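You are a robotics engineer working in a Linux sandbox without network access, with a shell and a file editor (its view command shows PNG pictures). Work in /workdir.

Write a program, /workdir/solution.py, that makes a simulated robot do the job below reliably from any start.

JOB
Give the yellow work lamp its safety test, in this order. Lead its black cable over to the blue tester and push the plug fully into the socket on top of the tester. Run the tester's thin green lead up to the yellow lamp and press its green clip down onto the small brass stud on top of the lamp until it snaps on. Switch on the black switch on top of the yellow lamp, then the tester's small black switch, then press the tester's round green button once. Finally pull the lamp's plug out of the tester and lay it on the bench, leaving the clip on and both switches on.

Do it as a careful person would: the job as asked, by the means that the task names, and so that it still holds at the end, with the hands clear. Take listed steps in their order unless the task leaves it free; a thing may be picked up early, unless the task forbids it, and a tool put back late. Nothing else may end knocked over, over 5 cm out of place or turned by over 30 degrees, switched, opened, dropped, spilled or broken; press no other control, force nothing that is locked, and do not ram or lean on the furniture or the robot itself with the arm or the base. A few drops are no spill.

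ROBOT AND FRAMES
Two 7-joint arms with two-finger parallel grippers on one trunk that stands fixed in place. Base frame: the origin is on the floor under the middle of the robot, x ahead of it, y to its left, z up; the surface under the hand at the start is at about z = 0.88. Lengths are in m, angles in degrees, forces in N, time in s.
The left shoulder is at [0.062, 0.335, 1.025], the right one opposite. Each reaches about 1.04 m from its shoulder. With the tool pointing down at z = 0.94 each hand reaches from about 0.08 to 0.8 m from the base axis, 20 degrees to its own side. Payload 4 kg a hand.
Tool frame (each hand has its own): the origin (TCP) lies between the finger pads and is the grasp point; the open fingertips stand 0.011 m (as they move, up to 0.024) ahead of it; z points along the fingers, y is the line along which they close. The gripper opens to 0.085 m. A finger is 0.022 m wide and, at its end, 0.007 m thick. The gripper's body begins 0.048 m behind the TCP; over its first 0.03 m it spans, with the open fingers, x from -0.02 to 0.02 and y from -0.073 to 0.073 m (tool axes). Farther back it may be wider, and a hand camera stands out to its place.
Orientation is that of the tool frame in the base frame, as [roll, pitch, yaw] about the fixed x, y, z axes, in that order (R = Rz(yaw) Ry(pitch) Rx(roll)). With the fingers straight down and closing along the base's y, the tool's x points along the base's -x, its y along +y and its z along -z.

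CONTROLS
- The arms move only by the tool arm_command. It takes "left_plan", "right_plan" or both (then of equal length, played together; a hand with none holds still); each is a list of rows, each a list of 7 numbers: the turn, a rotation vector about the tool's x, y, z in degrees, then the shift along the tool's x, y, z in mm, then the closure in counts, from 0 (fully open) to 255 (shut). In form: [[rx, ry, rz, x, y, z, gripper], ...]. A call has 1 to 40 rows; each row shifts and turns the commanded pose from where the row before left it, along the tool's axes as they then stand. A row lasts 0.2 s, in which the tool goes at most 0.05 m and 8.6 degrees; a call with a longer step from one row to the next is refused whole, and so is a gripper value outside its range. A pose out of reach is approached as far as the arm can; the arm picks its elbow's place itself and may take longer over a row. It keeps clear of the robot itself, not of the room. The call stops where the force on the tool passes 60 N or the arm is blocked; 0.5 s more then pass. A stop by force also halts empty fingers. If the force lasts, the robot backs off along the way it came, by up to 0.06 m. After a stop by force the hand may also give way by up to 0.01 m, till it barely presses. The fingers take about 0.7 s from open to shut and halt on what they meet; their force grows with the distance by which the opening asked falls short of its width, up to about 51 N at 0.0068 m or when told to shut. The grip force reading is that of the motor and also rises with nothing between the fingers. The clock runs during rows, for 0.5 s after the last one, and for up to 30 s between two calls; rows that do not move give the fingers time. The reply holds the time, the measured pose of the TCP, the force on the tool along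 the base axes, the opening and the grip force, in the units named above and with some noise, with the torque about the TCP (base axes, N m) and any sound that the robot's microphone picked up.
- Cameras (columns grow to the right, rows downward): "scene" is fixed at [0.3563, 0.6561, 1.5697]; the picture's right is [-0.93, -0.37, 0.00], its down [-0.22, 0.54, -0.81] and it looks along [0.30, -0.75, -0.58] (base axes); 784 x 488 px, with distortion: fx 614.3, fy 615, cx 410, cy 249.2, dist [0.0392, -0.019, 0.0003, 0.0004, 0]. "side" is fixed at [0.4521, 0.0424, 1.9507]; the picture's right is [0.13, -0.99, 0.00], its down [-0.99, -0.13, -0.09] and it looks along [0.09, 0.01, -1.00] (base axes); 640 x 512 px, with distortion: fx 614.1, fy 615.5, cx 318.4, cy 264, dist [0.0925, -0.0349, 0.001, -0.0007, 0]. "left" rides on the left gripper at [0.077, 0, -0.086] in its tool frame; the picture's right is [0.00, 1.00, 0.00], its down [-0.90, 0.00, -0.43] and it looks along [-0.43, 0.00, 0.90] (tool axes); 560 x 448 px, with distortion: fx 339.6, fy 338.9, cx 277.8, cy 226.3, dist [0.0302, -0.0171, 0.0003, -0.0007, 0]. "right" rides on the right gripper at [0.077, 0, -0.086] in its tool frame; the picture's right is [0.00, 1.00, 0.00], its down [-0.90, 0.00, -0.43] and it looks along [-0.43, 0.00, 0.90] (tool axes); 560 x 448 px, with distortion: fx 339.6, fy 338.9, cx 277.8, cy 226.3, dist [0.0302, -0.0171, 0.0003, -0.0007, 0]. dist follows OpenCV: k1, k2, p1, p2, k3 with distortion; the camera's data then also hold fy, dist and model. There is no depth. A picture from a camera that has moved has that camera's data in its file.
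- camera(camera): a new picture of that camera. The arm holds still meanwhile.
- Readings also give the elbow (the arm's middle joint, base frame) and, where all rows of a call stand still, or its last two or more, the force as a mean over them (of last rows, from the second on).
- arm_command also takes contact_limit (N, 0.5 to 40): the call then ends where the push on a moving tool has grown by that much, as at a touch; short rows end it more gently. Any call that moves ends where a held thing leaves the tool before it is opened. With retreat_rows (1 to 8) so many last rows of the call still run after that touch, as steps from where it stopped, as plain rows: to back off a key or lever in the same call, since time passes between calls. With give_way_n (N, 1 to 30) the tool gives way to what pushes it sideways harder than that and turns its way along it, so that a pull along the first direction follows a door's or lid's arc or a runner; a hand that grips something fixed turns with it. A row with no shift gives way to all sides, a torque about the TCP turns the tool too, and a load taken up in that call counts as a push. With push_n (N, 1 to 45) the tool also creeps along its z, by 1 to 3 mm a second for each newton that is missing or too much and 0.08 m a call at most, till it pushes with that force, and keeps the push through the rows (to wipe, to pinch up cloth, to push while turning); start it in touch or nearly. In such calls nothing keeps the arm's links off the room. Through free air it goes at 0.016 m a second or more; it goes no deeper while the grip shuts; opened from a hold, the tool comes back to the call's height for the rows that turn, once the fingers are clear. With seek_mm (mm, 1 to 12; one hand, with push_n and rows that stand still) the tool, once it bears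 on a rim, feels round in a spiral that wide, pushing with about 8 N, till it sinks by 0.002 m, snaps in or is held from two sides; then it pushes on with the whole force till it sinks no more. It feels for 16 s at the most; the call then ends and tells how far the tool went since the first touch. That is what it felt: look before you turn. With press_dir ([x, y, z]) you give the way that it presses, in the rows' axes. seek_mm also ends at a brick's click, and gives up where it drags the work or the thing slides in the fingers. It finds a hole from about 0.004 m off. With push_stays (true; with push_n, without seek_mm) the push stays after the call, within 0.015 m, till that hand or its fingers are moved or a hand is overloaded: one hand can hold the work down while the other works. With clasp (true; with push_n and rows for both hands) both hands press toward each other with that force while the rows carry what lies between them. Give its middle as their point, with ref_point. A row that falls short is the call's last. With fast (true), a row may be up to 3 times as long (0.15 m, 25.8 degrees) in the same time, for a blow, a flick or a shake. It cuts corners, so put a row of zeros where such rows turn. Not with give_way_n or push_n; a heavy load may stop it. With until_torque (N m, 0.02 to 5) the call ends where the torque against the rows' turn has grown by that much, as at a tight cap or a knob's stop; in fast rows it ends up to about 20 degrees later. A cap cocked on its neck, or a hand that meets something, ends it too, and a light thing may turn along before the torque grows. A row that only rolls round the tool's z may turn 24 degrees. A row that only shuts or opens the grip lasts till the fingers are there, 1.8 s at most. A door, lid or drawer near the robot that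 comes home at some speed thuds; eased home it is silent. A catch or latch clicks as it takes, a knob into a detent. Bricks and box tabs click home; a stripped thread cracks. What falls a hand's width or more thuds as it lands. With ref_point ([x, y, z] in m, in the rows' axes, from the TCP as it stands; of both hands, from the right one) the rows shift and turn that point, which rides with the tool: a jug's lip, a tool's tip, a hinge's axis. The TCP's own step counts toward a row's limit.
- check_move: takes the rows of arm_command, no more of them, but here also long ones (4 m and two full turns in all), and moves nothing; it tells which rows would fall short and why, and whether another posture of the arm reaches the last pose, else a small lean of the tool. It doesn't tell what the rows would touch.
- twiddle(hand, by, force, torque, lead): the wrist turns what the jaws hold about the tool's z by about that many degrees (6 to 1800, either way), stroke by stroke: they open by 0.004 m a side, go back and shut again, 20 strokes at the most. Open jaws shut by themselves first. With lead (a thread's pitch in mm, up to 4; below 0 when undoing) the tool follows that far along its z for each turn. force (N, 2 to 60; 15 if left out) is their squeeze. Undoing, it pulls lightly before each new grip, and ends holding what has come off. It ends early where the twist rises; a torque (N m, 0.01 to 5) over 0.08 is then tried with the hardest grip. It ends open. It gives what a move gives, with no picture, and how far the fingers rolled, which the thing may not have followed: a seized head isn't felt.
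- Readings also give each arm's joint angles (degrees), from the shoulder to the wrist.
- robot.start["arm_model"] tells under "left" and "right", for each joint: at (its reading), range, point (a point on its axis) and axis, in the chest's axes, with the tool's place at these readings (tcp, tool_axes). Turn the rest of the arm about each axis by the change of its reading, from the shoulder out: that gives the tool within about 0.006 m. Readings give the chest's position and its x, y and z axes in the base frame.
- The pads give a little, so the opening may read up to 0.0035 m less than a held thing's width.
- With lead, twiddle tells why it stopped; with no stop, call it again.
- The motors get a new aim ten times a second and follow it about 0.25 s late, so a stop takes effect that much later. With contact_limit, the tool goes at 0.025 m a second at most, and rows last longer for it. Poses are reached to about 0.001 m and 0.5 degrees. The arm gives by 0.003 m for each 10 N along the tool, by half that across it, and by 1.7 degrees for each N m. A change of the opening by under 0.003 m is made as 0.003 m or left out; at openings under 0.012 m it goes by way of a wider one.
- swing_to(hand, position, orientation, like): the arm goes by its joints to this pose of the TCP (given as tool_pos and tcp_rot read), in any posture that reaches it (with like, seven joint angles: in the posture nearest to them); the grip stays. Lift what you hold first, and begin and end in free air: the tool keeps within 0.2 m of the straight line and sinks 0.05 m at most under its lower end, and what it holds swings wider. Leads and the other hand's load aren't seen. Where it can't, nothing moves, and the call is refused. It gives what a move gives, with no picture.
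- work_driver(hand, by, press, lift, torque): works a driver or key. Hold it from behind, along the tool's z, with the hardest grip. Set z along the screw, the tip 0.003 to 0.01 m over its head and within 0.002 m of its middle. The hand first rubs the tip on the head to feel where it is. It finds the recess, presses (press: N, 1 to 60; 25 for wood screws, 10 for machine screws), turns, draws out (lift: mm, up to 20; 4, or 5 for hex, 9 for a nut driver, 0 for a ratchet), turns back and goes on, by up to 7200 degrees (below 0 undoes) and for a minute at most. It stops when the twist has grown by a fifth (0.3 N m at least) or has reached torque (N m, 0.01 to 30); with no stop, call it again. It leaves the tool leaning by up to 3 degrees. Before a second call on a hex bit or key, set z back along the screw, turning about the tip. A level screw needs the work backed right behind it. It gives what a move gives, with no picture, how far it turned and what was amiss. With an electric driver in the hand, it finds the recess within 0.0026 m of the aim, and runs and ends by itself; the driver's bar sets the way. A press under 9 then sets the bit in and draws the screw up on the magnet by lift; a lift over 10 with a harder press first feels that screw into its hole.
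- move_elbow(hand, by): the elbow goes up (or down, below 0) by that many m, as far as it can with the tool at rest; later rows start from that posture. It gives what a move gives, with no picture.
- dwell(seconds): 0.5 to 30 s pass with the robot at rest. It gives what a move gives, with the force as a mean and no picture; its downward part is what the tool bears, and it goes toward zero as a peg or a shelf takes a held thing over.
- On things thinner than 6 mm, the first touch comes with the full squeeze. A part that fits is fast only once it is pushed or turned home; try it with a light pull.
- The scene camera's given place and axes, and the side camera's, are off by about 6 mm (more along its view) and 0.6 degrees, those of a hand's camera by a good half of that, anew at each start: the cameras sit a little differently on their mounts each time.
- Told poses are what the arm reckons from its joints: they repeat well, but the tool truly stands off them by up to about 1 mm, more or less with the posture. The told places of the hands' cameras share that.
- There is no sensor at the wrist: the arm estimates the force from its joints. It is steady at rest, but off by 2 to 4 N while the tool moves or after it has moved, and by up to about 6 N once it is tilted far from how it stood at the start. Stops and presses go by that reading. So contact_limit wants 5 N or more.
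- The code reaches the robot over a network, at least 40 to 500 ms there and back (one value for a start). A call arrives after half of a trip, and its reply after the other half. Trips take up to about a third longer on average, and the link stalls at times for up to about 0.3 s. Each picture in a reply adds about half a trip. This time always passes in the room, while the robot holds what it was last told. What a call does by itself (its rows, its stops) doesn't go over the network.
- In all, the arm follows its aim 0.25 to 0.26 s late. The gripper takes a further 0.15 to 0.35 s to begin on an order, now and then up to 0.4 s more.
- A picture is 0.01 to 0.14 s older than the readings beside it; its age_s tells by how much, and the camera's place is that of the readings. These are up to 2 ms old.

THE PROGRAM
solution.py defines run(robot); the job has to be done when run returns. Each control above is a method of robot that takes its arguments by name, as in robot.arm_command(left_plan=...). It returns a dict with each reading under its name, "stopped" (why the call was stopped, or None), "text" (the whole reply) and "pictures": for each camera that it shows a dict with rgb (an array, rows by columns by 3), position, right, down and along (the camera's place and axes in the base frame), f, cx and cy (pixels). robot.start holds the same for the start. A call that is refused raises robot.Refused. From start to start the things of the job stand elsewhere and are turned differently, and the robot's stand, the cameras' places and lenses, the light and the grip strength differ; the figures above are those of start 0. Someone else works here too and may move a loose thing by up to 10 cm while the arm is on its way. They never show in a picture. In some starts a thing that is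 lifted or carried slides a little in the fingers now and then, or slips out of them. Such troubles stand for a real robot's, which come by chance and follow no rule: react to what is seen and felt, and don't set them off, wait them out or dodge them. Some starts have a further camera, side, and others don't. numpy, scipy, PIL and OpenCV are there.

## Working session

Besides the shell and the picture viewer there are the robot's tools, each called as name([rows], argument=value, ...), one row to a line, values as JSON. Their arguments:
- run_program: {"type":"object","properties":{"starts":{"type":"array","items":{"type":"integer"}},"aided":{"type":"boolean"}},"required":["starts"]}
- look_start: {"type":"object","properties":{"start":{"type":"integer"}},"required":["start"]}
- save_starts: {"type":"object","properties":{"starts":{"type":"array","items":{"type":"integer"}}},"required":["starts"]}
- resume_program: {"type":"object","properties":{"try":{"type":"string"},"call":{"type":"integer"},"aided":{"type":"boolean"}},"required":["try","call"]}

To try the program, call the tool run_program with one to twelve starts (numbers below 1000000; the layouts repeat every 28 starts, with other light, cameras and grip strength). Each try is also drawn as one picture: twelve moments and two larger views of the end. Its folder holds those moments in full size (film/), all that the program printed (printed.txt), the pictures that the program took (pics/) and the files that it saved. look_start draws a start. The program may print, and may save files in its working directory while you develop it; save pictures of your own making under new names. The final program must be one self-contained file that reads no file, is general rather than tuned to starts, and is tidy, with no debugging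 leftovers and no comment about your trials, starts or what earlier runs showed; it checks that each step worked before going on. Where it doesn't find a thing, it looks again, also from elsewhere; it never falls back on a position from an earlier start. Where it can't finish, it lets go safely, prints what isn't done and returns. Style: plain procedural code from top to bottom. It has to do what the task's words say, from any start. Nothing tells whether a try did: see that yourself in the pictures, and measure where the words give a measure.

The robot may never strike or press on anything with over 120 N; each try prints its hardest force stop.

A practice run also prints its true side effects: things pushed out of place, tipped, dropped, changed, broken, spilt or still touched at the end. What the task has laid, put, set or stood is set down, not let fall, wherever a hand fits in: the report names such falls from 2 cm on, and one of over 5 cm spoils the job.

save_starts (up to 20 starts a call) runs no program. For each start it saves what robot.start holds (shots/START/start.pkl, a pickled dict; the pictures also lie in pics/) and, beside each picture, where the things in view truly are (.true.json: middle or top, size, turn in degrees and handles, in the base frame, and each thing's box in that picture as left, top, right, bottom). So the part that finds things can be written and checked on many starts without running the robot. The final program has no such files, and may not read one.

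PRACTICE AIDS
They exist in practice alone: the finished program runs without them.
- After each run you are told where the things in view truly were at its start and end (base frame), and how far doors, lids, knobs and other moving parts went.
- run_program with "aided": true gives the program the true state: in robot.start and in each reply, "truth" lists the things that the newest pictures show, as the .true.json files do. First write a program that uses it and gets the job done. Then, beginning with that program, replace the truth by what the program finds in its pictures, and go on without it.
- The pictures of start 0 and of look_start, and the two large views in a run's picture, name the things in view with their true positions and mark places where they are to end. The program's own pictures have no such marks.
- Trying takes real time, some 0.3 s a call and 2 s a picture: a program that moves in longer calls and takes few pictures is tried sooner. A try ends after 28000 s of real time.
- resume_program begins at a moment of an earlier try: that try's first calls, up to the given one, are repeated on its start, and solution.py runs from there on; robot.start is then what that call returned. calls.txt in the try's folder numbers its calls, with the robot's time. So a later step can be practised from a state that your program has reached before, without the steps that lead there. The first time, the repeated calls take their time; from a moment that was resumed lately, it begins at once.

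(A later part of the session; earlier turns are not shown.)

```bash
cd /workdir; cat dev/parts/60_find.py dev/parts/70_carry.py
```

```text
# ---------------------------------------------------------------- finding the things

# A shape is its colour, its convex parts, and the height in its own frame under which its outline is not used.
SHAPES = {
    "tester": ("blue", [rounded_box((0.0835, 0.132, 0.03), 0.0095, (0, 0.0685, 0.0304))], 0.045),
    "lamp": ("yellow", [rounded_box((0.06, 0.025, 0.03), 0.008, (0, 0, 0.1397))], 0.155),
    "switch": ("black", [rounded_box((0.0057, 0.0037, 0.01), 0.0016, (0, 0, 0.01))], -1),
    "plug": ("black", [rounded_box(PLUG_HALF, 0.006),
                       rod((0, 1, 0), ((0, -0.019, 0.001), 0.0054), ((0, -0.034, 0.001), 0.0054))], -1),
    "clip": ("green", [rod(UP, ((0, 0, -0.012), 0.0113), ((0, 0, 0.0144), 0.01), ((0, 0, 0.017), 0.008)),
                       rod((0, 1, 0), ((0, -0.01, -0.0103), 0.0037), ((0, -0.02, -0.0103), 0.0037))], -1),
}
ON_BENCH = (0.01, 0.01, 0.0002, 0.1, 0.1, 6)


def survey(shift=0.0):
    """Both hands look over the bench from several poses, and so do the fixed cameras."""
    for hand in HANDS:
        want_fingers(hand, OPEN)
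        if not park(hand):
            return
    views = [take_picture(camera) for camera in known["fixed cameras"]]
    for position, heading, tilt in SURVEY:
        move_both({hand: mirrored(hand, np.array(position) + [shift, 0, 0], heading, tilt) for hand in HANDS})
        views += [take_picture(hand) for hand in HANDS]
    move_both({hand: rest_pose(hand) for hand in HANDS})
    for hand in HANDS:
        if hand not in known["mount error"]:
            calibrate(hand, [view for view in views if view["camera"] == hand])
    known["survey"] = views
    find_lamp(views)
    for place in likely_places(views, "red", [BENCH_Z + 0.165], (0.116, 0.048)):
        known["other lamp"] = shifted(place, -0.165 * UP)


def patch(view, image, middle, radius):
    """An image's values on a level square round a point, with their places and distances from it."""
    steps = np.arange(-radius, radius, 0.0004)
    points = grid(middle[0] + steps, middle[1] + steps, middle[2])
    pixels = project(view, points)
    clear = in_picture(view, pixels).all() and not hidden(view["pose"][:3, 3], middle, view["screens"])
    return sample(image, pixels), points, np.linalg.norm(points - middle, axis=-1) if clear else None


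def find_tester():
    """Places the tester by the outline of its case and then by the two holes of its socket."""
    views = [view for view in known["survey"] if view["camera"] in HANDS]
    for place in likely_places(known["survey"], "blue", [BENCH_Z + 0.06], (0.26, 0.16)):
        for yaw in (-90, 90):
            pose = place @ frame(turn(UP, yaw)) @ frame(position=(0, -0.0685, -0.06))
            pose, share = fit(views, SHAPES["tester"], pose, ON_BENCH)
            middles = []
            for view in views:
                black, points, away = patch(view, tone(view, "black"), placed(pose, SOCKET), 0.018)
                if away is not None:
                    holes = np.clip(black + 0.3, 0, 1) * (away < 0.018)
                    if 100 < holes.sum() < 500:
                        middles.append(np.average(points.reshape(-1, 3), axis=0, weights=holes.ravel()))
            if share > 0.3 and len(middles) >= 2:
                known["tester"] = frame(pose[:3, :3], np.median(middles, axis=0) - SOCKET)
                return True
    return False


def stud_contrast(views, lamp):
    """How much darker than the lamp's top the pictures are where the stud ought to be."""
    contrasts = [0.0]
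    for view in views:
        bright, _, away = patch(view, view["rgb"][..., :2].sum(axis=-1), placed(lamp, STUD), 0.016)
        if away is not None:
            contrasts.append(1 - bright[away < 0.004].mean() / np.median(bright[(away > 0.013) & (away < 0.016)]))
    return sum(contrasts)


def find_lamp(views):
    near = [view for view in views if view["camera"] in HANDS]
    for place in likely_places(views, "yellow", [BENCH_Z + 0.165], (0.116, 0.048)):
        pose, share = fit(near, SHAPES["lamp"], shifted(place, -0.165 * UP), ON_BENCH, (25, 16, 12, 8, 5, 3, 2))
        if share > 0.3:
            known["lamp"] = max((pose, pose @ frame(turn(UP, 180))), key=lambda side: stud_contrast(near, side))
            return True
    return False


def look_at(hand, target, distance, wish, load=None, leave_out=(), unseen=()):
    """A picture of target from a free pose; wish gives a cost for the direction from target to the camera."""
    poses = np.array([viewing_pose(target, distance, heading, tilt)
                      for heading in range(-135, 136, 15) for tilt in range(10, 81, 10)])
    cameras = poses[:, :3, :3] @ CAMERA_PLACE + poses[:, :3, 3]
    cost = awkwardness(hand, poses, OPEN if load is None else opening(hand), load, leave_out) + wish(unit(cameras - target))
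    cost += distance_between(poses, aim(hand)) + turn_between(poses, aim(hand)) / 150
    rim = target + 0.02 * np.array([level(degrees) for degrees in range(0, 360, 60)])
    screens = obstacles(leave_out + unseen)
    for index in np.flatnonzero(np.isfinite(cost)):
        cost[index] += 4 * hidden(cameras[index], rim, screens).mean()
    for index in np.argsort(cost)[:3]:
        if np.isfinite(cost[index]) and travel(hand, poses[index], load, leave_out):
            return take_picture(hand)
    return None


def from_above(directions):
    return (angle_between(directions, UP) / 25) ** 2


def nearer_hand(target):
    return min(HANDS, key=lambda hand: np.linalg.norm(target - shoulder(hand)))


def check_lamp(hand, load=None, leave_out=()):
    """Looks at the lamp from above and places it anew, wherever it now stands."""
    for _ in range(3):
        before = known["lamp"]
        view = look_at(hand, placed(before, LAMP_PIVOT), 0.22, from_above, load, leave_out, ("lamp switch", "clip"))
        if view is None:
            return None
        pose, share = fit([view], SHAPES["lamp"], before, ON_BENCH, (25, 12, 8, 5, 3, 2))
        if share > 0.5 and distance_between(pose, before) < 0.02:
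            known["lamp"] = pose
            return view
        find_lamp([view]) or find_lamp([view] + [take_picture(camera) for camera in known["fixed cameras"] + [other_hand(hand)]])
    return None


def resting_poses(name, position):
    """Ways in which the plug or the clip may lie here, each with a handicap for how seldom it does."""
    if name == "plug":
        leans = [(turn((1, 0, 0), tilt), 0.0) for tilt in (0, 20, 40, 70, -25, -70)]
        leans += [(turn((0, 1, 0), roll), 0.03) for roll in (-90, 90)]
    else:
        leans = [(np.eye(3), 0.0)] + [(turn((0, 1, 0), 90) @ turn(UP, roll), 0.03) for roll in range(0, 360, 60)]
    return [(frame(turn(UP, yaw) @ lean, position), handicap) for lean, handicap in leans for yaw in range(0, 360, 20)]


def contrast(views, shape, pose):
    """A rough measure of how well a shape covers its colour and no more."""
    colour, parts, _ = shape
    total = 0.0
    for view in views:
        points, normals = outline(view, parts, pose, 4.0)
        if len(points):
            pixels = project(view, placed(pose, points))[:, None] + np.array([-4, 4])[:, None] * normals[:, None]
            inside, outside = np.clip(sample(tone(view, colour), pixels), 0, 1).mean(axis=0)
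            total += inside - 0.5 * outside
    return total


def pose_in(views, name, position):
    """The pose of the plug or the clip near a position, and the share of its outline that fits."""
    shape = SHAPES[name]
    ball = (shape[0], [rounded_box(np.full(3, 0.0205 if name == "plug" else 0.013), 0.0205 if name == "plug" else 0.013)], -1)
    middle = fit(views, ball, frame(position=position), (0.01, 0.01, 0.01, 0, 0, 0), (24, 16, 12))[0][:3, 3]
    guesses = sorted(resting_poses(name, middle), key=lambda guess: guess[1] - contrast(views, shape, guess[0]))
    fits = [fit(views, shape, pose, (0.005, 0.005, 0.005, 12, 8, 12)) + (handicap,) for pose, handicap in guesses[:10]]
    pose, share, _ = max(fits, key=lambda entry: entry[1] - entry[2])
    if name == "plug":
        lowest = [placed(side, np.vstack([PIN_TIPS, *shape[1]]))[:, 2].min() for side in (pose, pose @ frame(turn((0, 1, 0), 180)))]
        if lowest[0] < BENCH_Z - 0.005 or abs(lowest[1] - BENCH_Z) < abs(lowest[0] - BENCH_Z) - 0.006:
            pose = pose @ frame(turn((0, 1, 0), 180))
    return pose, share


def find_loose(name):
    """Finds the plug or the clip in the views of the whole bench and then places it from two close views."""
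    colour, size = SHAPES[name][0], 0.036 if name == "plug" else 0.022
    known.pop(name, None)
    heights = BENCH_Z + np.array([0.018, 0.032, 0.08])
    for shift in (None, 0.0, 0.05):
        if shift is not None:
            survey(shift)
        places = [place[:3, 3] for place in likely_places(known["survey"], colour, heights, (size, size), 4)]
        for place in [place for place in places if np.linalg.norm(place - placed(known["tester"], BUTTON)) > 0.03][:2]:
            hand = nearer_hand(place)
            want_fingers(hand, OPEN)
            park(other_hand(hand))
            first = look_at(hand, place, 0.2, from_above)
            if first is None:
                continue
            sight = first["pose"][:3, 3] - place
            second = look_at(hand, place, 0.2, lambda ways: (np.maximum(45 - angle_between(ways, sight), 0) / 12) ** 2)
            views = [view for view in (first, second) if view]
            for near in likely_places(views, colour, heights, (size, size), 2):
                pose, share = pose_in(views, name, near[:3, 3])
                if share > 0.5 and np.linalg.norm(pose[:3, 3] - placed(known["tester"], BUTTON)) > 0.03:
                    known[name] = pose
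                    return True
    return False


def switch_is_on(view, pivot):
    off, on = (fit([view], SHAPES["switch"], pivot @ frame(turn((1, 0, 0), lean)), (0.001,) * 3 + (2,) * 3, (4, 2))[1]
               for lean in (30, -30))
    return on > max(off, 0.2)


# ---------------------------------------------------------------- picking up and carrying

# The opening for coming in, and balls that cover the thing, in its own frame.
JAWS = {"plug": 0.062, "clip": 0.042}
BULK = {"plug": np.array([[0, 0, -0.004, 0.028]]), "clip": np.array([[0, 0, -0.004, 0.013], [0, 0, 0.006, 0.013]])}


def grip_pose(middle, around, lean, depth, width):
    """A tool pose from above a thing, closing along its y turned by around; the fingertips pass middle by depth."""
    rotation = turn(UP, around) @ turn((0, 1, 0), -lean) @ np.diag([1.0, -1.0, -1.0])
    return backed(frame(rotation, middle), tip_reach(width) - depth)


def grips_for(name):
    """Tool poses in the thing's own frame that hold it well, and a cost for each."""
    grips = []
    for lean in range(-70, 71, 10):
        depth = (0.0112 - 0.011 * abs(math.sin(math.radians(lean)))) / math.cos(math.radians(lean))
        cost = ((lean - 15) / 50) ** 2
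        if name == "clip":
            grips += [(grip_pose((0, 0, 0.006), around, lean, depth, 0.023), cost) for around in range(0, 360, 20)]
        else:
            grips += [(grip_pose((0, 0, 0), around, lean, depth, 0.036), cost) for around in (90, 270)]
            if abs(lean) >= 40:
                grips += [(grip_pose((0, 0, 0), around, lean, -0.0075, 0.04), cost + 4) for around in (0, 180)]
    return np.array([grip for grip, _ in grips]), np.array([cost for _, cost in grips])


def load_of(name, hold):
    return np.c_[placed(hold, BULK[name][:, :3]), BULK[name][:, 3]]


def cost_of_placing(hand, name, poses):
    leave_out = (name, "other arm")
    width = JAWS[name] - 0.012
    return awkwardness(hand, shifted(poses, 0.004 * UP), width, None, leave_out) + awkwardness(hand, backed(poses, 0.05), width, None, leave_out) / 2


def plan_carry(name, goals):
    """Hands and grips with which a thing can be taken to one of the goals (each a pose and a cost), the best first."""
    grips, grip_costs = grips_for(name)
    picks, plans = known[name] @ grips, []
    for hand in HANDS:
        costs = grip_costs + sum(awkwardness(hand, backed(picks, back), JAWS[name], None, (name, "other arm")) for back in (0, 0.055)) / 2
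        usable = np.argsort(costs)[:min(40, np.isfinite(costs).sum())]
        if len(usable):
            places = np.array([goal @ grips[usable] for goal, _ in goals])
            onward = cost_of_placing(hand, name, places.reshape(-1, 4, 4)).reshape(len(goals), -1)
            onward += np.array([cost for _, cost in goals])[:, None] + (turn_between(places, picks[usable]) / 120) ** 2
            plans += [(total, hand, grip) for total, grip in zip(costs[usable] + onward.min(axis=0), grips[usable]) if np.isfinite(total)]
    return [plan[1:] for plan in sorted(plans, key=lambda plan: plan[0])]


def best_goal(hand, name, goals):
    """The goal that suits the way in which the hand holds the thing, or None."""
    places = np.array([goal @ inverse(known["hold"]) for goal, _ in goals])
    costs = cost_of_placing(hand, name, places) + [cost for _, cost in goals] + (turn_between(places, aim(hand)) / 120) ** 2
    return goals[np.argmin(costs)][0] if np.isfinite(costs.min()) else None


def holds(hand):
    return known["closure"][hand] == 255 and opening(hand) > 0.012


def let_go(hand, width):
    """Opens the fingers and draws them back."""
    set_fingers(hand, width)
    forget_strain(hand)
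    move(hand, backed(aim(hand), 0.02), shifted(backed(aim(hand), 0.045), 0.015 * UP), pace=0.015)


def take_hold(name, goals):
    """Grips the plug or the clip where it was last seen, fit for one of the goals; gives the hand, or None."""
    for hand, grip in plan_carry(name, goals)[:4]:
        want_fingers(hand, JAWS[name])
        if distance_between(aim(other_hand(hand)), known[name]) < 0.35:
            park(other_hand(hand))
        if not travel(hand, backed(known[name] @ grip, 0.055)):
            continue
        pose, share = fit([take_picture(hand)], SHAPES[name], known[name], (0.002, 0.002, 0.001, 1, 1, 2), (14, 8, 5, 3, 2))
        if share < 0.35:
            return None
        goal = pose @ grip
        if move(hand, backed(goal, 0.035), goal, pace=0.005, contact_limit=12):
            set_fingers(hand, 0)
            if abs(opening(hand) - (0.038 if name == "plug" else 0.023)) < 0.005:
                known["hold"] = inverse(grip)
                del known[name]
                return hand
        let_go(hand, JAWS[name])
        return None
    return None


def check_hold(hand, name, views):
    """Measures how the thing sits in the fingers, from views of this very moment."""
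    pose, share = fit(views, SHAPES[name], measured(hand) @ known["hold"], (0.004, 0.004, 0.004, 5, 5, 5), (24, 16, 10, 6, 3, 2))
    if share > 0.3:
        known["hold"] = inverse(measured(hand)) @ pose
    return share > 0.3


def held_pose(hand):
    return measured(hand) @ known["hold"]


def carry(hand, name, goal):
    """Takes the held thing to a pose, keeping it low; tells whether it is there and still held."""
    def height(route):
        return 3 * max(0, route[:, 2, 3].max() - max(route[-1, 2, 3], aim(hand)[2, 3]))

    return travel(hand, goal @ inverse(known["hold"]), load_of(name, known["hold"]), pace=0.025, extra_cost=height) and holds(hand)


def bench_goals(name):
    """Upright poses on free parts of the bench behind and beside the tester, each with a cost."""
    goals = []
    for x, y in itertools.product((-0.1, 0.0, 0.15, 0.2), (0.11, 0.17, 0.23, 0.29)):
        spot = placed(known["tester"], (x, y, 0.031 if name == "plug" else 0.017))
        room = min(box_distance(obstacle, spot) for obstacle in obstacles(("bench", name)))
        if room > 0.045:
            cost = 8 * math.hypot(x - 0.16, y - 0.15) + 20 * max(0, 0.08 - room)
            goals += [(frame(turn(UP, yaw), spot), cost + (wrapped(yaw - 135) / 120) ** 2) for yaw in range(0, 360, 45)]
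    return goals


def lay_down(hand, name):
    """Sets the held thing down on the bench and lets go of it."""
    goal = best_goal(hand, name, bench_goals(name))
    if goal is None or not carry(hand, name, shifted(goal, 0.02 * UP)):
        return False
    move(hand, shifted(aim(hand), -0.04 * UP), pace=0.003, contact_limit=6)
    known[name], was_held = held_pose(hand), holds(hand)
    let_go(hand, JAWS[name])
    return was_held
```

```bash
cd /workdir; cat dev/parts/80_steps.py dev/parts/99_run.py dev/trace.py dev/build.sh dev/lib.py
```

```text
# ---------------------------------------------------------------- the steps of the test

def socket_goals():
    """The plug's two poses in the socket; its cable had better leave toward the wall."""
    return [(known["tester"] @ frame(turn(UP, yaw), PLUG_HOME), cost) for yaw, cost in ((90, 0), (-90, 4))]


def lead_round_lamp(hand, goal):
    """Where the lamp is in the way, takes the plug past it on the side that does not wind the cable round it."""
    lamp = known["lamp"][:3, 3]
    here, there = bearing(held_pose(hand)[:3, 3] - lamp), bearing(goal[:3, 3] - lamp)
    wound, sweep = wrapped(here - bearing(known["lamp"][:3, 1])), wrapped(there - here)
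    if abs(wound + sweep) > 230:
        sweep -= math.copysign(360, sweep)
    if abs(sweep) < 110:
        return True
    halfway = [frame(pose[:3, :3], lamp + reach * level(here + sweep / 2) + rise * UP)
               for pose in between(held_pose(hand), goal, (0, 0.25, 0.5, 0.75, 1))
               for reach in (0.09, 0.11, 0.14) for rise in (0.09, 0.13, 0.17, 0.21, 0.24)]
    tools = np.array(halfway) @ inverse(known["hold"])
    costs = awkwardness(hand, tools, opening(hand), load_of("plug", known["hold"]))
    costs += [5 * pose[2, 3] - 10 * math.dist(pose[:2, 3], lamp[:2]) for pose in halfway]
    return not np.isfinite(costs.min()) or carry(hand, "plug", halfway[np.argmin(costs)])


def above_home(pose):
    return pose[2, 3] - placed(known["tester"], PLUG_HOME)[2]


def push_plug_home(hand):
    """Pushes the held plug down into the socket, feeling for the holes if its pins stand on the face."""
    move(hand, shifted(aim(hand), -(above_home(held_pose(hand)) + 0.004) * UP), pace=0.002, contact_limit=8)
    if above_home(held_pose(hand)) > 0.013:
        press(hand, 15, seek_mm=6)
    if above_home(held_pose(hand)) > 0.013:
        return False
    for push in (25, 45):
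        press(hand, push)
        if above_home(held_pose(hand)) < 0.001:
            break
    press(hand, 2, rows=5)
    known["plug"] = held_pose(hand)
    let_go(hand, JAWS["plug"] - 0.008)
    return True


def insert_plug(hand):
    """Takes the held plug to the socket, lines it up with the help of the other hand's camera and pushes it in."""
    move(hand, shifted(aim(hand), 0.04 * UP), pace=0.012)
    goal = best_goal(hand, "plug", socket_goals())
    if goal is None or not holds(hand) or not lead_round_lamp(hand, goal):
        return False
    for _ in range(2):
        if not carry(hand, "plug", shifted(goal, 0.04 * UP)):
            return False
        closing = measured(hand)[:3, 1]
        side = look_at(other_hand(hand), held_pose(hand)[:3, 3], 0.24, lambda ways: 5 * (1 - np.abs(ways @ closing)))
        check_hold(hand, "plug", [view for view in (take_picture(hand), side) if view])
        settle_at(hand, shifted(goal, 0.021 * UP) @ inverse(known["hold"]))
        if not holds(hand):
            return False
        if push_plug_home(hand):
            return True
        move(hand, shifted(aim(hand), 0.03 * UP), pace=0.01)
    return False


def plug_is_home():
    """Looks at the plug in the socket with both hands' cameras, from where they are."""
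    pose, share = fit([take_picture(hand) for hand in HANDS], SHAPES["plug"], known["plug"], (0.003, 0.003, 0.006, 4, 4, 4), (16, 10, 6, 3, 2))
    if share < 0.35:
        del known["plug"]
        return False
    known["plug"] = pose
    return distance_between(pose, socket_goals()[0][0]) < 0.003 and above_home(pose) < 0.0015


def plug_in():
    for _ in range(6):
        in_socket = "plug" in known and distance_between(known["plug"], socket_goals()[0][0]) < 0.014
        if not in_socket and not find_loose("plug"):
            return False
        hand = take_hold("plug", [(known["plug"], 0)] if in_socket else socket_goals())
        if hand is None:
            known.pop("plug", None)
        elif push_plug_home(hand) if in_socket else insert_plug(hand):
            if plug_is_home():
                return True
        elif not (holds(hand) and lay_down(hand, "plug")):
            let_go(hand, OPEN)
            survey()
    return False


def stud_goals():
    """The clip's poses on the stud; its lead had better leave toward the tester and clear of the switch."""
    home = placed(known["lamp"], CLIP_HOME)
    to_tester, to_switch = bearing(placed(known["tester"], LEAD_START) - home), bearing(-known["lamp"][:3, 0])
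    return [(frame(turn(UP, lead + 90), home), (wrapped(lead - to_tester) / 100) ** 2 + 2 * (abs(wrapped(lead - to_switch)) < 50))
            for lead in range(0, 360, 20)]


def snap_clip(hand):
    """Takes the held clip to the stud and presses till it snaps."""
    move(hand, shifted(aim(hand), 0.04 * UP), pace=0.012)
    for _ in range(3):
        view = holds(hand) and check_lamp(hand, load_of("clip", known["hold"]))
        goal = best_goal(hand, "clip", stud_goals()) if view and holds(hand) else None
        if goal is None or not carry(hand, "clip", shifted(goal, 0.02 * UP)):
            return False
        check_hold(hand, "clip", [take_picture(hand)])
        settle_at(hand, shifted(goal, 0.008 * UP) @ inverse(known["hold"]))
        move(hand, shifted(aim(hand), -0.02 * UP), pace=0.002, contact_limit=6)
        snapped = heard("snap")
        for push, options in ((18, {}), (30, {}), (30, {"seek_mm": 4}), (45, {})):
            if not snapped and holds(hand) and abs(held_pose(hand)[2, 3] - goal[2, 3]) < 0.012:
                press(hand, push, **options)
                snapped = heard("snap")
        if force(hand)[2] > 8:
            press(hand, 2, rows=5)
        if snapped:
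            known["clip"] = goal
            let_go(hand, JAWS["clip"] - 0.004)
            return True
        move(hand, shifted(aim(hand), 0.03 * UP), pace=0.01)
    return False


def clip_is_on(view):
    pose, share = fit([view], SHAPES["clip"], known["clip"], (0.002, 0.002, 0.002, 2, 2, 20), (12, 8, 5, 3, 2))
    return share > 0.3 and distance_between(pose, known["clip"]) < 0.005


def clip_on():
    for _ in range(5):
        if not find_loose("clip"):
            return False
        hand = take_hold("clip", stud_goals())
        if hand is None:
            continue
        if snap_clip(hand):
            if clip_is_on(take_picture(hand)):
                return True
        elif not (holds(hand) and lay_down(hand, "clip")):
            let_go(hand, OPEN)
        survey()
    return False


def pivot_of(name):
    """The frame at a switch's pivot: the lever turns about x, and toward y for on."""
    if name == "lamp":
        return known["lamp"] @ frame(position=LAMP_PIVOT)
    return known["tester"] @ frame(turn(UP, -90), TESTER_PIVOT)


def switch_strokes():
    """Ways to grip a lever and turn it over, as tool poses in its pivot's frame, and a cost for each."""
    corners = [(x, y, tip_reach(0.02)) for x in (-0.011, 0.011) for y in (-0.019, 0.019)]
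    leans = np.array([frame(turn((1, 0, 0), lean)) for lean in (30, 15, 0, -15)])
    strokes, costs = [], []
    for around, lean in itertools.product(range(0, 360, 15), range(-70, 71, 10)):
        for height in np.arange(0.012, 0.0211, 0.001):
            stroke = leans @ grip_pose((0, 0, height), around, lean, 0.007, 0.01)
            if min(placed(pose, corners)[:, 2].min() for pose in stroke) > 0.001:
                strokes.append([backed(stroke[0], 0.04), *stroke, backed(stroke[-1], 0.04)])
                costs.append(100 * height + abs(math.sin(math.radians(2 * around))) / 2)
                break
    return np.array(strokes), np.array(costs)


def turn_lever(hand, name, stroke):
    """Grips the lever and turns it about its pivot, which neither pushes nor tips what it sits on."""
    want_fingers(hand, 0.022)
    if not travel(hand, pivot_of(name) @ stroke[0]):
        return False
    if name == "lamp":
        pose, share = fit([take_picture(hand)], SHAPES["lamp"], known["lamp"], (0.002, 0.002, 0.0002, 0.1, 0.1, 1))
        if share < 0.3:
            return False
        known["lamp"] = pose
    poses = pivot_of(name) @ stroke
    if not np.isfinite(trace(hand, [poses[1:]], 0.022, None, (f"{name} switch", "lamp head", "tester"))[0]):
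        return False
    if move(hand, poses[1], pace=0.005, contact_limit=8):
        set_fingers(hand, 0)
        if 0.005 < opening(hand) < 0.02:
            move(hand, *poses[2:5], pace=0.015)
        set_fingers(hand, 0.022)
    clicked = heard("click")
    forget_strain(hand)
    move(hand, backed(aim(hand), 0.04), pace=0.015)
    return switch_is_on(take_picture(hand), pivot_of(name)) or clicked


def switch_on(name):
    strokes, stroke_costs = switch_strokes()
    tried = {hand: np.zeros(len(strokes)) for hand in HANDS}
    for attempt in range(5):
        if attempt and name == "lamp":
            view = check_lamp(nearer_hand(known["lamp"][:3, 3]))
            known["clip"] = frame(known["clip"][:3, :3], placed(known["lamp"], CLIP_HOME))
            if view and switch_is_on(view, pivot_of(name)):
                return True
        poses = pivot_of(name) @ strokes
        costs = {}
        for hand in HANDS:
            cost = awkwardness(hand, poses.reshape(-1, 4, 4), 0.022, None, (f"{name} switch", "lamp head" if name == "lamp" else "tester", "other arm"))
            costs[hand] = cost.reshape(len(poses), -1).mean(axis=1) + stroke_costs + tried[hand]
            costs[hand] += distance_between(poses[:, 0], aim(hand)) + turn_between(poses[:, 0], aim(hand)) / 200
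        hand = min(HANDS, key=lambda hand: costs[hand].min())
        best = np.argmin(costs[hand])
        if not np.isfinite(costs[hand][best]):
            return False
        park(other_hand(hand))
        if turn_lever(hand, name, strokes[best]):
            return True
        tried[hand] += 2 * (turn_between(strokes[:, 1], strokes[best, 1]) < 25)
    return False


def press_button():
    top = placed(known["tester"], BUTTON)
    poses = np.array([backed(tool_pose(top, heading, tilt), tip_reach(0)) for heading in range(-90, 91, 15) for tilt in (0, 10, 20)])
    choices = []
    for hand in HANDS:
        costs = awkwardness(hand, poses, 0.0, None, ("button", "tester", "other arm")) + angle_between(poses[:, :3, 2], -UP) / 20
        costs += distance_between(poses, aim(hand)) + turn_between(poses, aim(hand)) / 200
        choices += [(cost, hand, pose) for cost, pose in zip(costs, poses) if np.isfinite(cost)]
    for _, hand, pose in sorted(choices, key=lambda choice: choice[0])[:4]:
        park(other_hand(hand))
        want_fingers(hand, 0)
        if travel(hand, shifted(pose, 0.02 * UP)):
            move(hand, shifted(pose, -0.02 * UP), pace=0.003, contact_limit=10)
            if pose[2, 3] - measured(hand)[2, 3] < 0.0035:
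                press(hand, 30)
            pressed = pose[2, 3] - measured(hand)[2, 3] > 0.0025
            move(hand, shifted(aim(hand), 0.07 * UP), pace=0.02)
            take_picture(hand)
            return pressed
    return False


def unplug():
    for _ in range(4):
        if "plug" not in known and not find_loose("plug"):
            return False
        in_socket = distance_between(known["plug"], socket_goals()[0][0]) < 0.02
        if not in_socket and known["plug"][2, 3] < BENCH_Z + 0.036:
            return True
        hand = take_hold("plug", bench_goals("plug"))
        if hand is None:
            known.pop("plug", None)
            continue
        move(hand, shifted(aim(hand), 0.06 * UP), pace=0.006)
        if holds(hand):
            check_hold(hand, "plug", [take_picture(hand)])
            if lay_down(hand, "plug"):
                return True
        let_go(hand, OPEN)
        survey()
    return False


def get_ready():
    for hand in HANDS:
        if measured(hand)[2, 3] < 1.2:
            move(hand, shifted(measured(hand), 0.07 * UP))
        swing_to_rest(hand)
    for shift in (0.0, 0.05, -0.05):
        survey(shift)
        if "lamp" in known and find_tester():
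            return True
    return False


def run(robot):
    start = robot.start
    known.clear()
    known.update({"robot": robot, "reading": start, "model": start["arm_model"], "chest": np.array(start["chest position"]),
                  "fixed cameras": [camera for camera in start["pictures"] if camera not in HANDS],
                  "random": np.random.default_rng(0), "closure": dict.fromkeys(HANDS, 0), "mount error": {}, "gain": {}})
    known["aim"] = {hand: measured(hand) for hand in HANDS}
    steps = [("find the tester and the lamp", get_ready),
             ("plug the lamp into the tester", plug_in),
             ("snap the clip onto the stud", clip_on),
             ("switch the lamp on", lambda: switch_on("lamp")),
             ("switch the tester on", lambda: switch_on("tester")),
             ("press the test button", press_button),
             ("unplug the lamp and lay the plug on the bench", unplug)]
    while steps and steps[0][1]():
        print("Done:", steps.pop(0)[0])
    for hand in HANDS:
        park(hand)
    for words, _ in steps:
        print("Not done:", words)


# ---- development tracing
import pickle, time as _time
LOG = {"views": [], "depth": 0}
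def _short(x):
    if isinstance(x, np.ndarray) and x.shape == (4, 4):
        return f"[{np.round(x[:3, 3] * 1000, 1).tolist()} {np.round(Rotation.from_matrix(x[:3, :3]).as_euler('xyz', degrees=True), 1).tolist()}]"
    if isinstance(x, np.ndarray): return str(np.round(x, 3).tolist()) if x.size < 7 else f"arr{x.shape}"
    if isinstance(x, dict): return f"v{x.get('id')}" if 'rgb' in x else 'dict'
    if isinstance(x, (list, tuple)): return "(" + ",".join(_short(y) for y in x[:3]) + (f"..{len(x)})" if len(x) > 3 else ")")
    if isinstance(x, float): return f"{x:.3f}"
    return 'fn' if callable(x) else str(x)
def _say(*a): print(f"{known['reading']['time_s']:6.1f}", "  " * LOG["depth"], *a)
def _wrap(name, enter=True):
    f = globals()[name]
    def g(*a, **k):
        if enter: _say(name, *[_short(x) for x in a]); LOG["depth"] += 1
        t = _time.process_time()
        try: r = f(*a, **k)
        finally:
            if enter: LOG["depth"] -= 1
        if not (name == 'fit' and LOG.get('quiet')):
            _say(name, *([] if enter else [_short(x) for x in a if not (isinstance(x, tuple) and len(x) in (3, 6))][:3]), "->", _short(r), *([f"cpu {_time.process_time() - t:.1f}"] if _time.process_time() - t > 0.5 else []))
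        return r
    globals()[name] = g
_pose_in = pose_in
def pose_in(*a):
    LOG['quiet'] = True
    try: return _pose_in(*a)
    finally: LOG['quiet'] = False
for _n in "survey find_tester find_lamp find_loose check_lamp take_hold lay_down insert_plug push_plug_home snap_clip turn_lever lead_round_lamp switch_on press_button unplug".split(): _wrap(_n)
for _n in "fit pose_in likely_places plan_carry best_goal switch_is_on plug_is_home clip_is_on stud_contrast travel".split(): _wrap(_n, False)
class _Spy:
    def __init__(self, robot): self.r = robot; self.Refused = robot.Refused; self.start = robot.start; self.n = 0
    def __getattr__(self, name):
        def call(**k):
            self.n += 1
            r = getattr(self.r, name)(**k)
            if name == 'camera':
                LOG['truth'] = r.get('truth', []); return r
            hs = [h for h in HANDS if h + '_plan' in k or k.get('hand') == h]; h = hs[0]
            extra = [l[:140] for l in r['text'].split('\n') if l and not l.startswith(('left_', 'right_', 'left joints', 'right joints', 'chest', 'time_s', 'stops so'))]
            print(f"{r['time_s']:6.1f}", "  " * LOG["depth"], f"#{self.n}", name[:5], ''.join(x[0].upper() for x in hs), len(k.get(h + '_plan', [])), {a: b for a, b in k.items() if a in ('push_n', 'seek_mm', 'contact_limit')} or '',
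                  np.round(np.array(r[h + '_tool_pos']) * 1000, 1).tolist(), r[h + '_tcp_rot'], 'q', np.round(r[h + '_joint angles']).astype(int).tolist(), 'F', r[h + '_wrist_force'], 'w', r[h + '_width'], extra or '')
            return r
        return call
_take_picture = take_picture
def take_picture(camera):
    v = _take_picture(camera); v['id'] = known['robot'].n; v['truth'] = LOG.get('truth'); LOG['views'].append(v)
    ts = [f"{t['name'].split()[-1]} {t['centre']} y{t.get('yaw')} t{t.get('tilt')}" for t in v['truth'] or [] if t['name'] in ('yellow task lamp plug', 'green earth clip', 'yellow task lamp')]
    _say(f"#{v['id']} pic", camera, *(ts if LOG['depth'] != 1 or 'tester' in known else []))
    return v
_run = run
def run(robot):
    try: _run(_Spy(robot))
    finally:
        keep = lambda v: {k: x for k, x in v.items() if k not in ('black', 'yellow', 'green', 'blue', 'red', 'rgb')}
        pickle.dump({'views': [keep(v) for v in LOG['views']], 'known': {k: x for k, x in known.items() if k not in ('robot', 'survey', 'reading')}}, open('views.pkl', 'wb'))
#!/bin/bash
cd /workdir
cat dev/parts/*.py "$@" > solution.py
python3 -m py_compile solution.py && wc -l solution.py
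import glob,types,sys,pickle,numpy as np
def source(skip=()):
    return ''.join(open(f).read() for f in sorted(glob.glob('/workdir/dev/parts/*.py')) if not any(s in f for s in skip))
def load():
    m=types.ModuleType('sol'); src=source(); open('/tmp/sol_src.py','w').write(src); exec(compile(src,'/tmp/sol_src.py','exec'),m.__dict__); return m
def start(s): return pickle.load(open(f'/workdir/shots/{s}/start.pkl','rb'))
```

```bash
cd /workdir; dev/build.sh dev/trace.py
```

```text
1461 solution.py
```

run_program(starts=[17], aided=true)

```text
start 17: the program ran to its end; ended at 225 s after 106 calls; force stops 0; side effects: none; picture: runs/011_start17/film.png
truly, at the start (base frame, m): yellow task lamp plug middle [0.797, 0.086, 0.902], turned 80.0 degrees; test outlet on top of the appliance tester middle [0.55, -0.195, 0.958], turned 90.0 degrees; yellow task lamp middle [0.553, 0.233, 0.967], turned -173.0 degrees; yellow task lamp switch middle [0.552, 0.238, 1.06], turned to -0.0 degrees (shut 0.0, open 60.0); appliance tester power switch middle [0.515, -0.035, 0.95], turned to -0.0 degrees (shut 0.0, open 60.0); appliance tester test button middle [0.52, -0.09, 0.944], slid to -0.0 (shut 0.0, open 0.004); voltage pen switch middle [0.367, -0.333, 0.908], turned to -0.0 degrees (shut 0.0, open 60.0); voltage pen middle [0.357, -0.385, 0.891], turned 170.0 degrees; heat gun dial middle [0.455, -0.6, 1.095], turned to 0.0 degrees (shut 0.0, open 120.0); electrician bench second drawer middle [0.476, -0.312, 0.762], slid to 0.0 (shut 0.0, open 0.34); earth test lead middle [0.409, -0.034, 0.883]; heat gun lead middle [0.712, -0.528, 1.041]; green earth clip middle [0.47, 0.12, 0.897], turned -90.0 degrees; red task lamp switch middle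 [0.595, 0.43, 1.06], turned to -0.0 degrees (shut 0.0, open 60.0); ceiling rose middle [0.71, 0.21, 1.467], turned -88.0 degrees; white flex offcut middle [0.332, 0.025, 0.883]
truly, at the end (base frame, m): yellow task lamp plug middle [0.762, -0.008, 0.902], turned 77.0 degrees; test outlet on top of the appliance tester middle [0.55, -0.195, 0.958], turned 90.0 degrees; yellow task lamp middle [0.553, 0.233, 0.967], turned -173.0 degrees; yellow task lamp switch middle [0.554, 0.228, 1.06], turned to 60.0 degrees (shut 0.0, open 60.0); appliance tester power switch middle [0.525, -0.035, 0.95], turned to 60.0 degrees (shut 0.0, open 60.0); appliance tester test button middle [0.52, -0.09, 0.944], slid to -0.0 (shut 0.0, open 0.004); green earth clip middle [0.514, 0.228, 1.071], turned -52.0 degrees; red task lamp switch middle [0.595, 0.43, 1.06], turned to -0.0 degrees (shut 0.0, open 60.0); heat gun dial middle [0.455, -0.6, 1.095], turned to 0.0 degrees (shut 0.0, open 120.0); ceiling rose middle [0.71, 0.31, 1.467], turned -89.0 degrees; ceiling rose middle [0.71, 0.41, 1.467], turned -89.0 degrees; red task lamp middle [0.6, 0.43, 0.967], turned -90.0 degrees; cross screwdriver middle [0.703, -0.25, 1.465], turned -92.0 degrees; voltage pen switch middle [0.367, -0.333, 0.908], turned to -0.0 degrees (shut 0.0, open 60.0); ceiling rose middle [0.71, 0.21, 1.467], turned -88.0 degrees; voltage pen middle [0.357, -0.385, 0.891], turned 170.0 degrees
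truly, parts that move: yellow task lamp switch turns from 0 (shut) to 60 (open) degrees: -0 at the start, -0 to 60 on the way, 60 at the end; appliance tester power switch turns from 0 (shut) to 60 (open) degrees: -0 at the start, -0 to 60 on the way, 60 at the end; appliance tester test button slides from 0 (shut) to 4 (open) mm: -0 at the start, -0 to 3.2 on the way, -0 at the end; voltage pen switch turns from 0 (shut) to 60 (open) degrees: -0 at the start, -0 to -0 on the way, -0 at the end; heat gun dial turns from 0 (shut) to 120 (open) degrees: 0 at the start, 0 to 0 on the way, 0 at the end; electrician bench second drawer slides from 0 (shut) to 340 (open) mm: 0 at the start, 0 to 0 on the way, 0 at the end; red task lamp switch turns from 0 (shut) to 60 (open) degrees: -0 at the start, -0 to -0 on the way, -0 at the end; electrician bench first drawer slides from 0 (shut) to 340 (open) mm: 0 at the start, 0 to 0 on the way, 0 at the end
 -> True
 198.3      #96 pic right plug [0.55, -0.195, 0.98] y90.0 t1 lamp [0.553, 0.233, 0.967] y-173.0 t0 clip [0.514, 0.228, 1.071] y-52.0 t0
 198.3      fit (v96) [[549.9, -196.2, 989.3] [0.1, 1.3, 89.9]] (14,8,5..5) -> ([[550.8, -195.7, 989.1] [0.2, 1.2, 90.0]],0.632)
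 202.3      #97 arm_c R 14 {'contact_limit': 12} [546.5, -195.7, 1001.5] [178.8, -19.7, 0.5] q [7, 18, -17, 98, 18, 48, -32] F [1.4, 1.7, -1.2] w 0.062 
 204.3      #98 arm_c R 1  [546.1, -195.1, 1001.8] [178.9, -19.8, 0.5] q [7, 18, -17, 98, 18, 48, -32] F [0.7, 2.9, -2.0] w 0.036 
 204.3    take_hold -> right cpu 0.8
 207.5    #99 arm_c R 12  [547.3, -195.8, 1060.8] [178.8, -19.7, 0.5] q [6, 15, -18, 90, 15, 58, -29] F [1.3, 1.5, -3.1] w 0.036 ['heard: pop']
 207.5    #100 pic right plug [0.551, -0.196, 1.039] y90.0 t1 lamp [0.553, 0.233, 0.967] y-173.0 t0 clip [0.514, 0.228, 1.071] y-52.0 t0
 207.5    fit (v100) [[552.1, -196.1, 1047.4] [0.3, 1.1, 90.1]] -> ([[551.6, -196.2, 1047.4] [-0.2, 1.2, 90.1]],0.806)
 207.5    lay_down right plug
 207.5      best_goal right plug (([[449.5, 94.0, 910.6] [0.0, 0.0, 0.0]],3.792),([[449.5, 94.0, 910.6] [0.0, 0.0, 45.0]],3.089),([[449.5, 94.0, 910.6] [0.0, 0.0, 90.0]],2.667)..80) -> [[749.7, -25.7, 910.9] [0.0, 0.0, 135.0]]
 212.4      #101 arm_c R 16  [747.6, -28.7, 943.1] [-179.8, -19.6, 45.2] q [11, 58, -30, 41, 19, 67, 16] F [1.2, -0.1, -3.3] w 0.036 
 212.4      travel right [[746.6, -28.6, 944.3] [-179.9, -19.5, 45.0]] [[-0.002, 0.0, 0.018, 0.028]] -> True
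 215.2      #102 arm_c R 15 {'contact_limit': 6} [747.8, -28.4, 924.5] [-179.9, -19.9, 45.1] q [11, 58, -29, 44, 19, 64, 16] F [2.0, -0.5, -1.8] w 0.036 ["stopped in row 10 (right hand): the force on the tool changed by as much as was asked; the commanded pose now lies on the row's line, as far"]
 216.7      #103 arm_c R 1  [747.9, -28.3, 924.5] [-179.7, -19.4, 45.0] q [11, 58, -29, 42, 19, 65, 16] F [1.5, 0.3, -2.8] w 0.062 
 218.7      #104 arm_c R 6  [737.6, -39.3, 982.0] [-179.7, -19.4, 45.0] q [11, 54, -30, 40, 18, 71, 17] F [2.2, 0.2, -3.2] w 0.062 
 218.7    lay_down -> True
 218.7  unplug -> True cpu 1.3
Done: unplug the lamp and lay the plug on the bench
 223.2  #105 arm_c R 16  [421.8, -358.5, 1273.4] [179.7, -34.7, 0.2] q [-28, -16, -12, 87, -12, 75, 16] F [1.5, 0.0, -3.7] w 0.062 
 223.2  travel right [[420.0, -360.0, 1270.0] [180.0, -35.0, 0.0]] -> True
 225.1  #106 swing R 0  [420.1, -360.2, 1270.2] [179.9, -35.1, 0.1] q [-8, -16, 1, 89, -5, 73, 9] F [1.3, 1.0, -1.6] w 0.062
```

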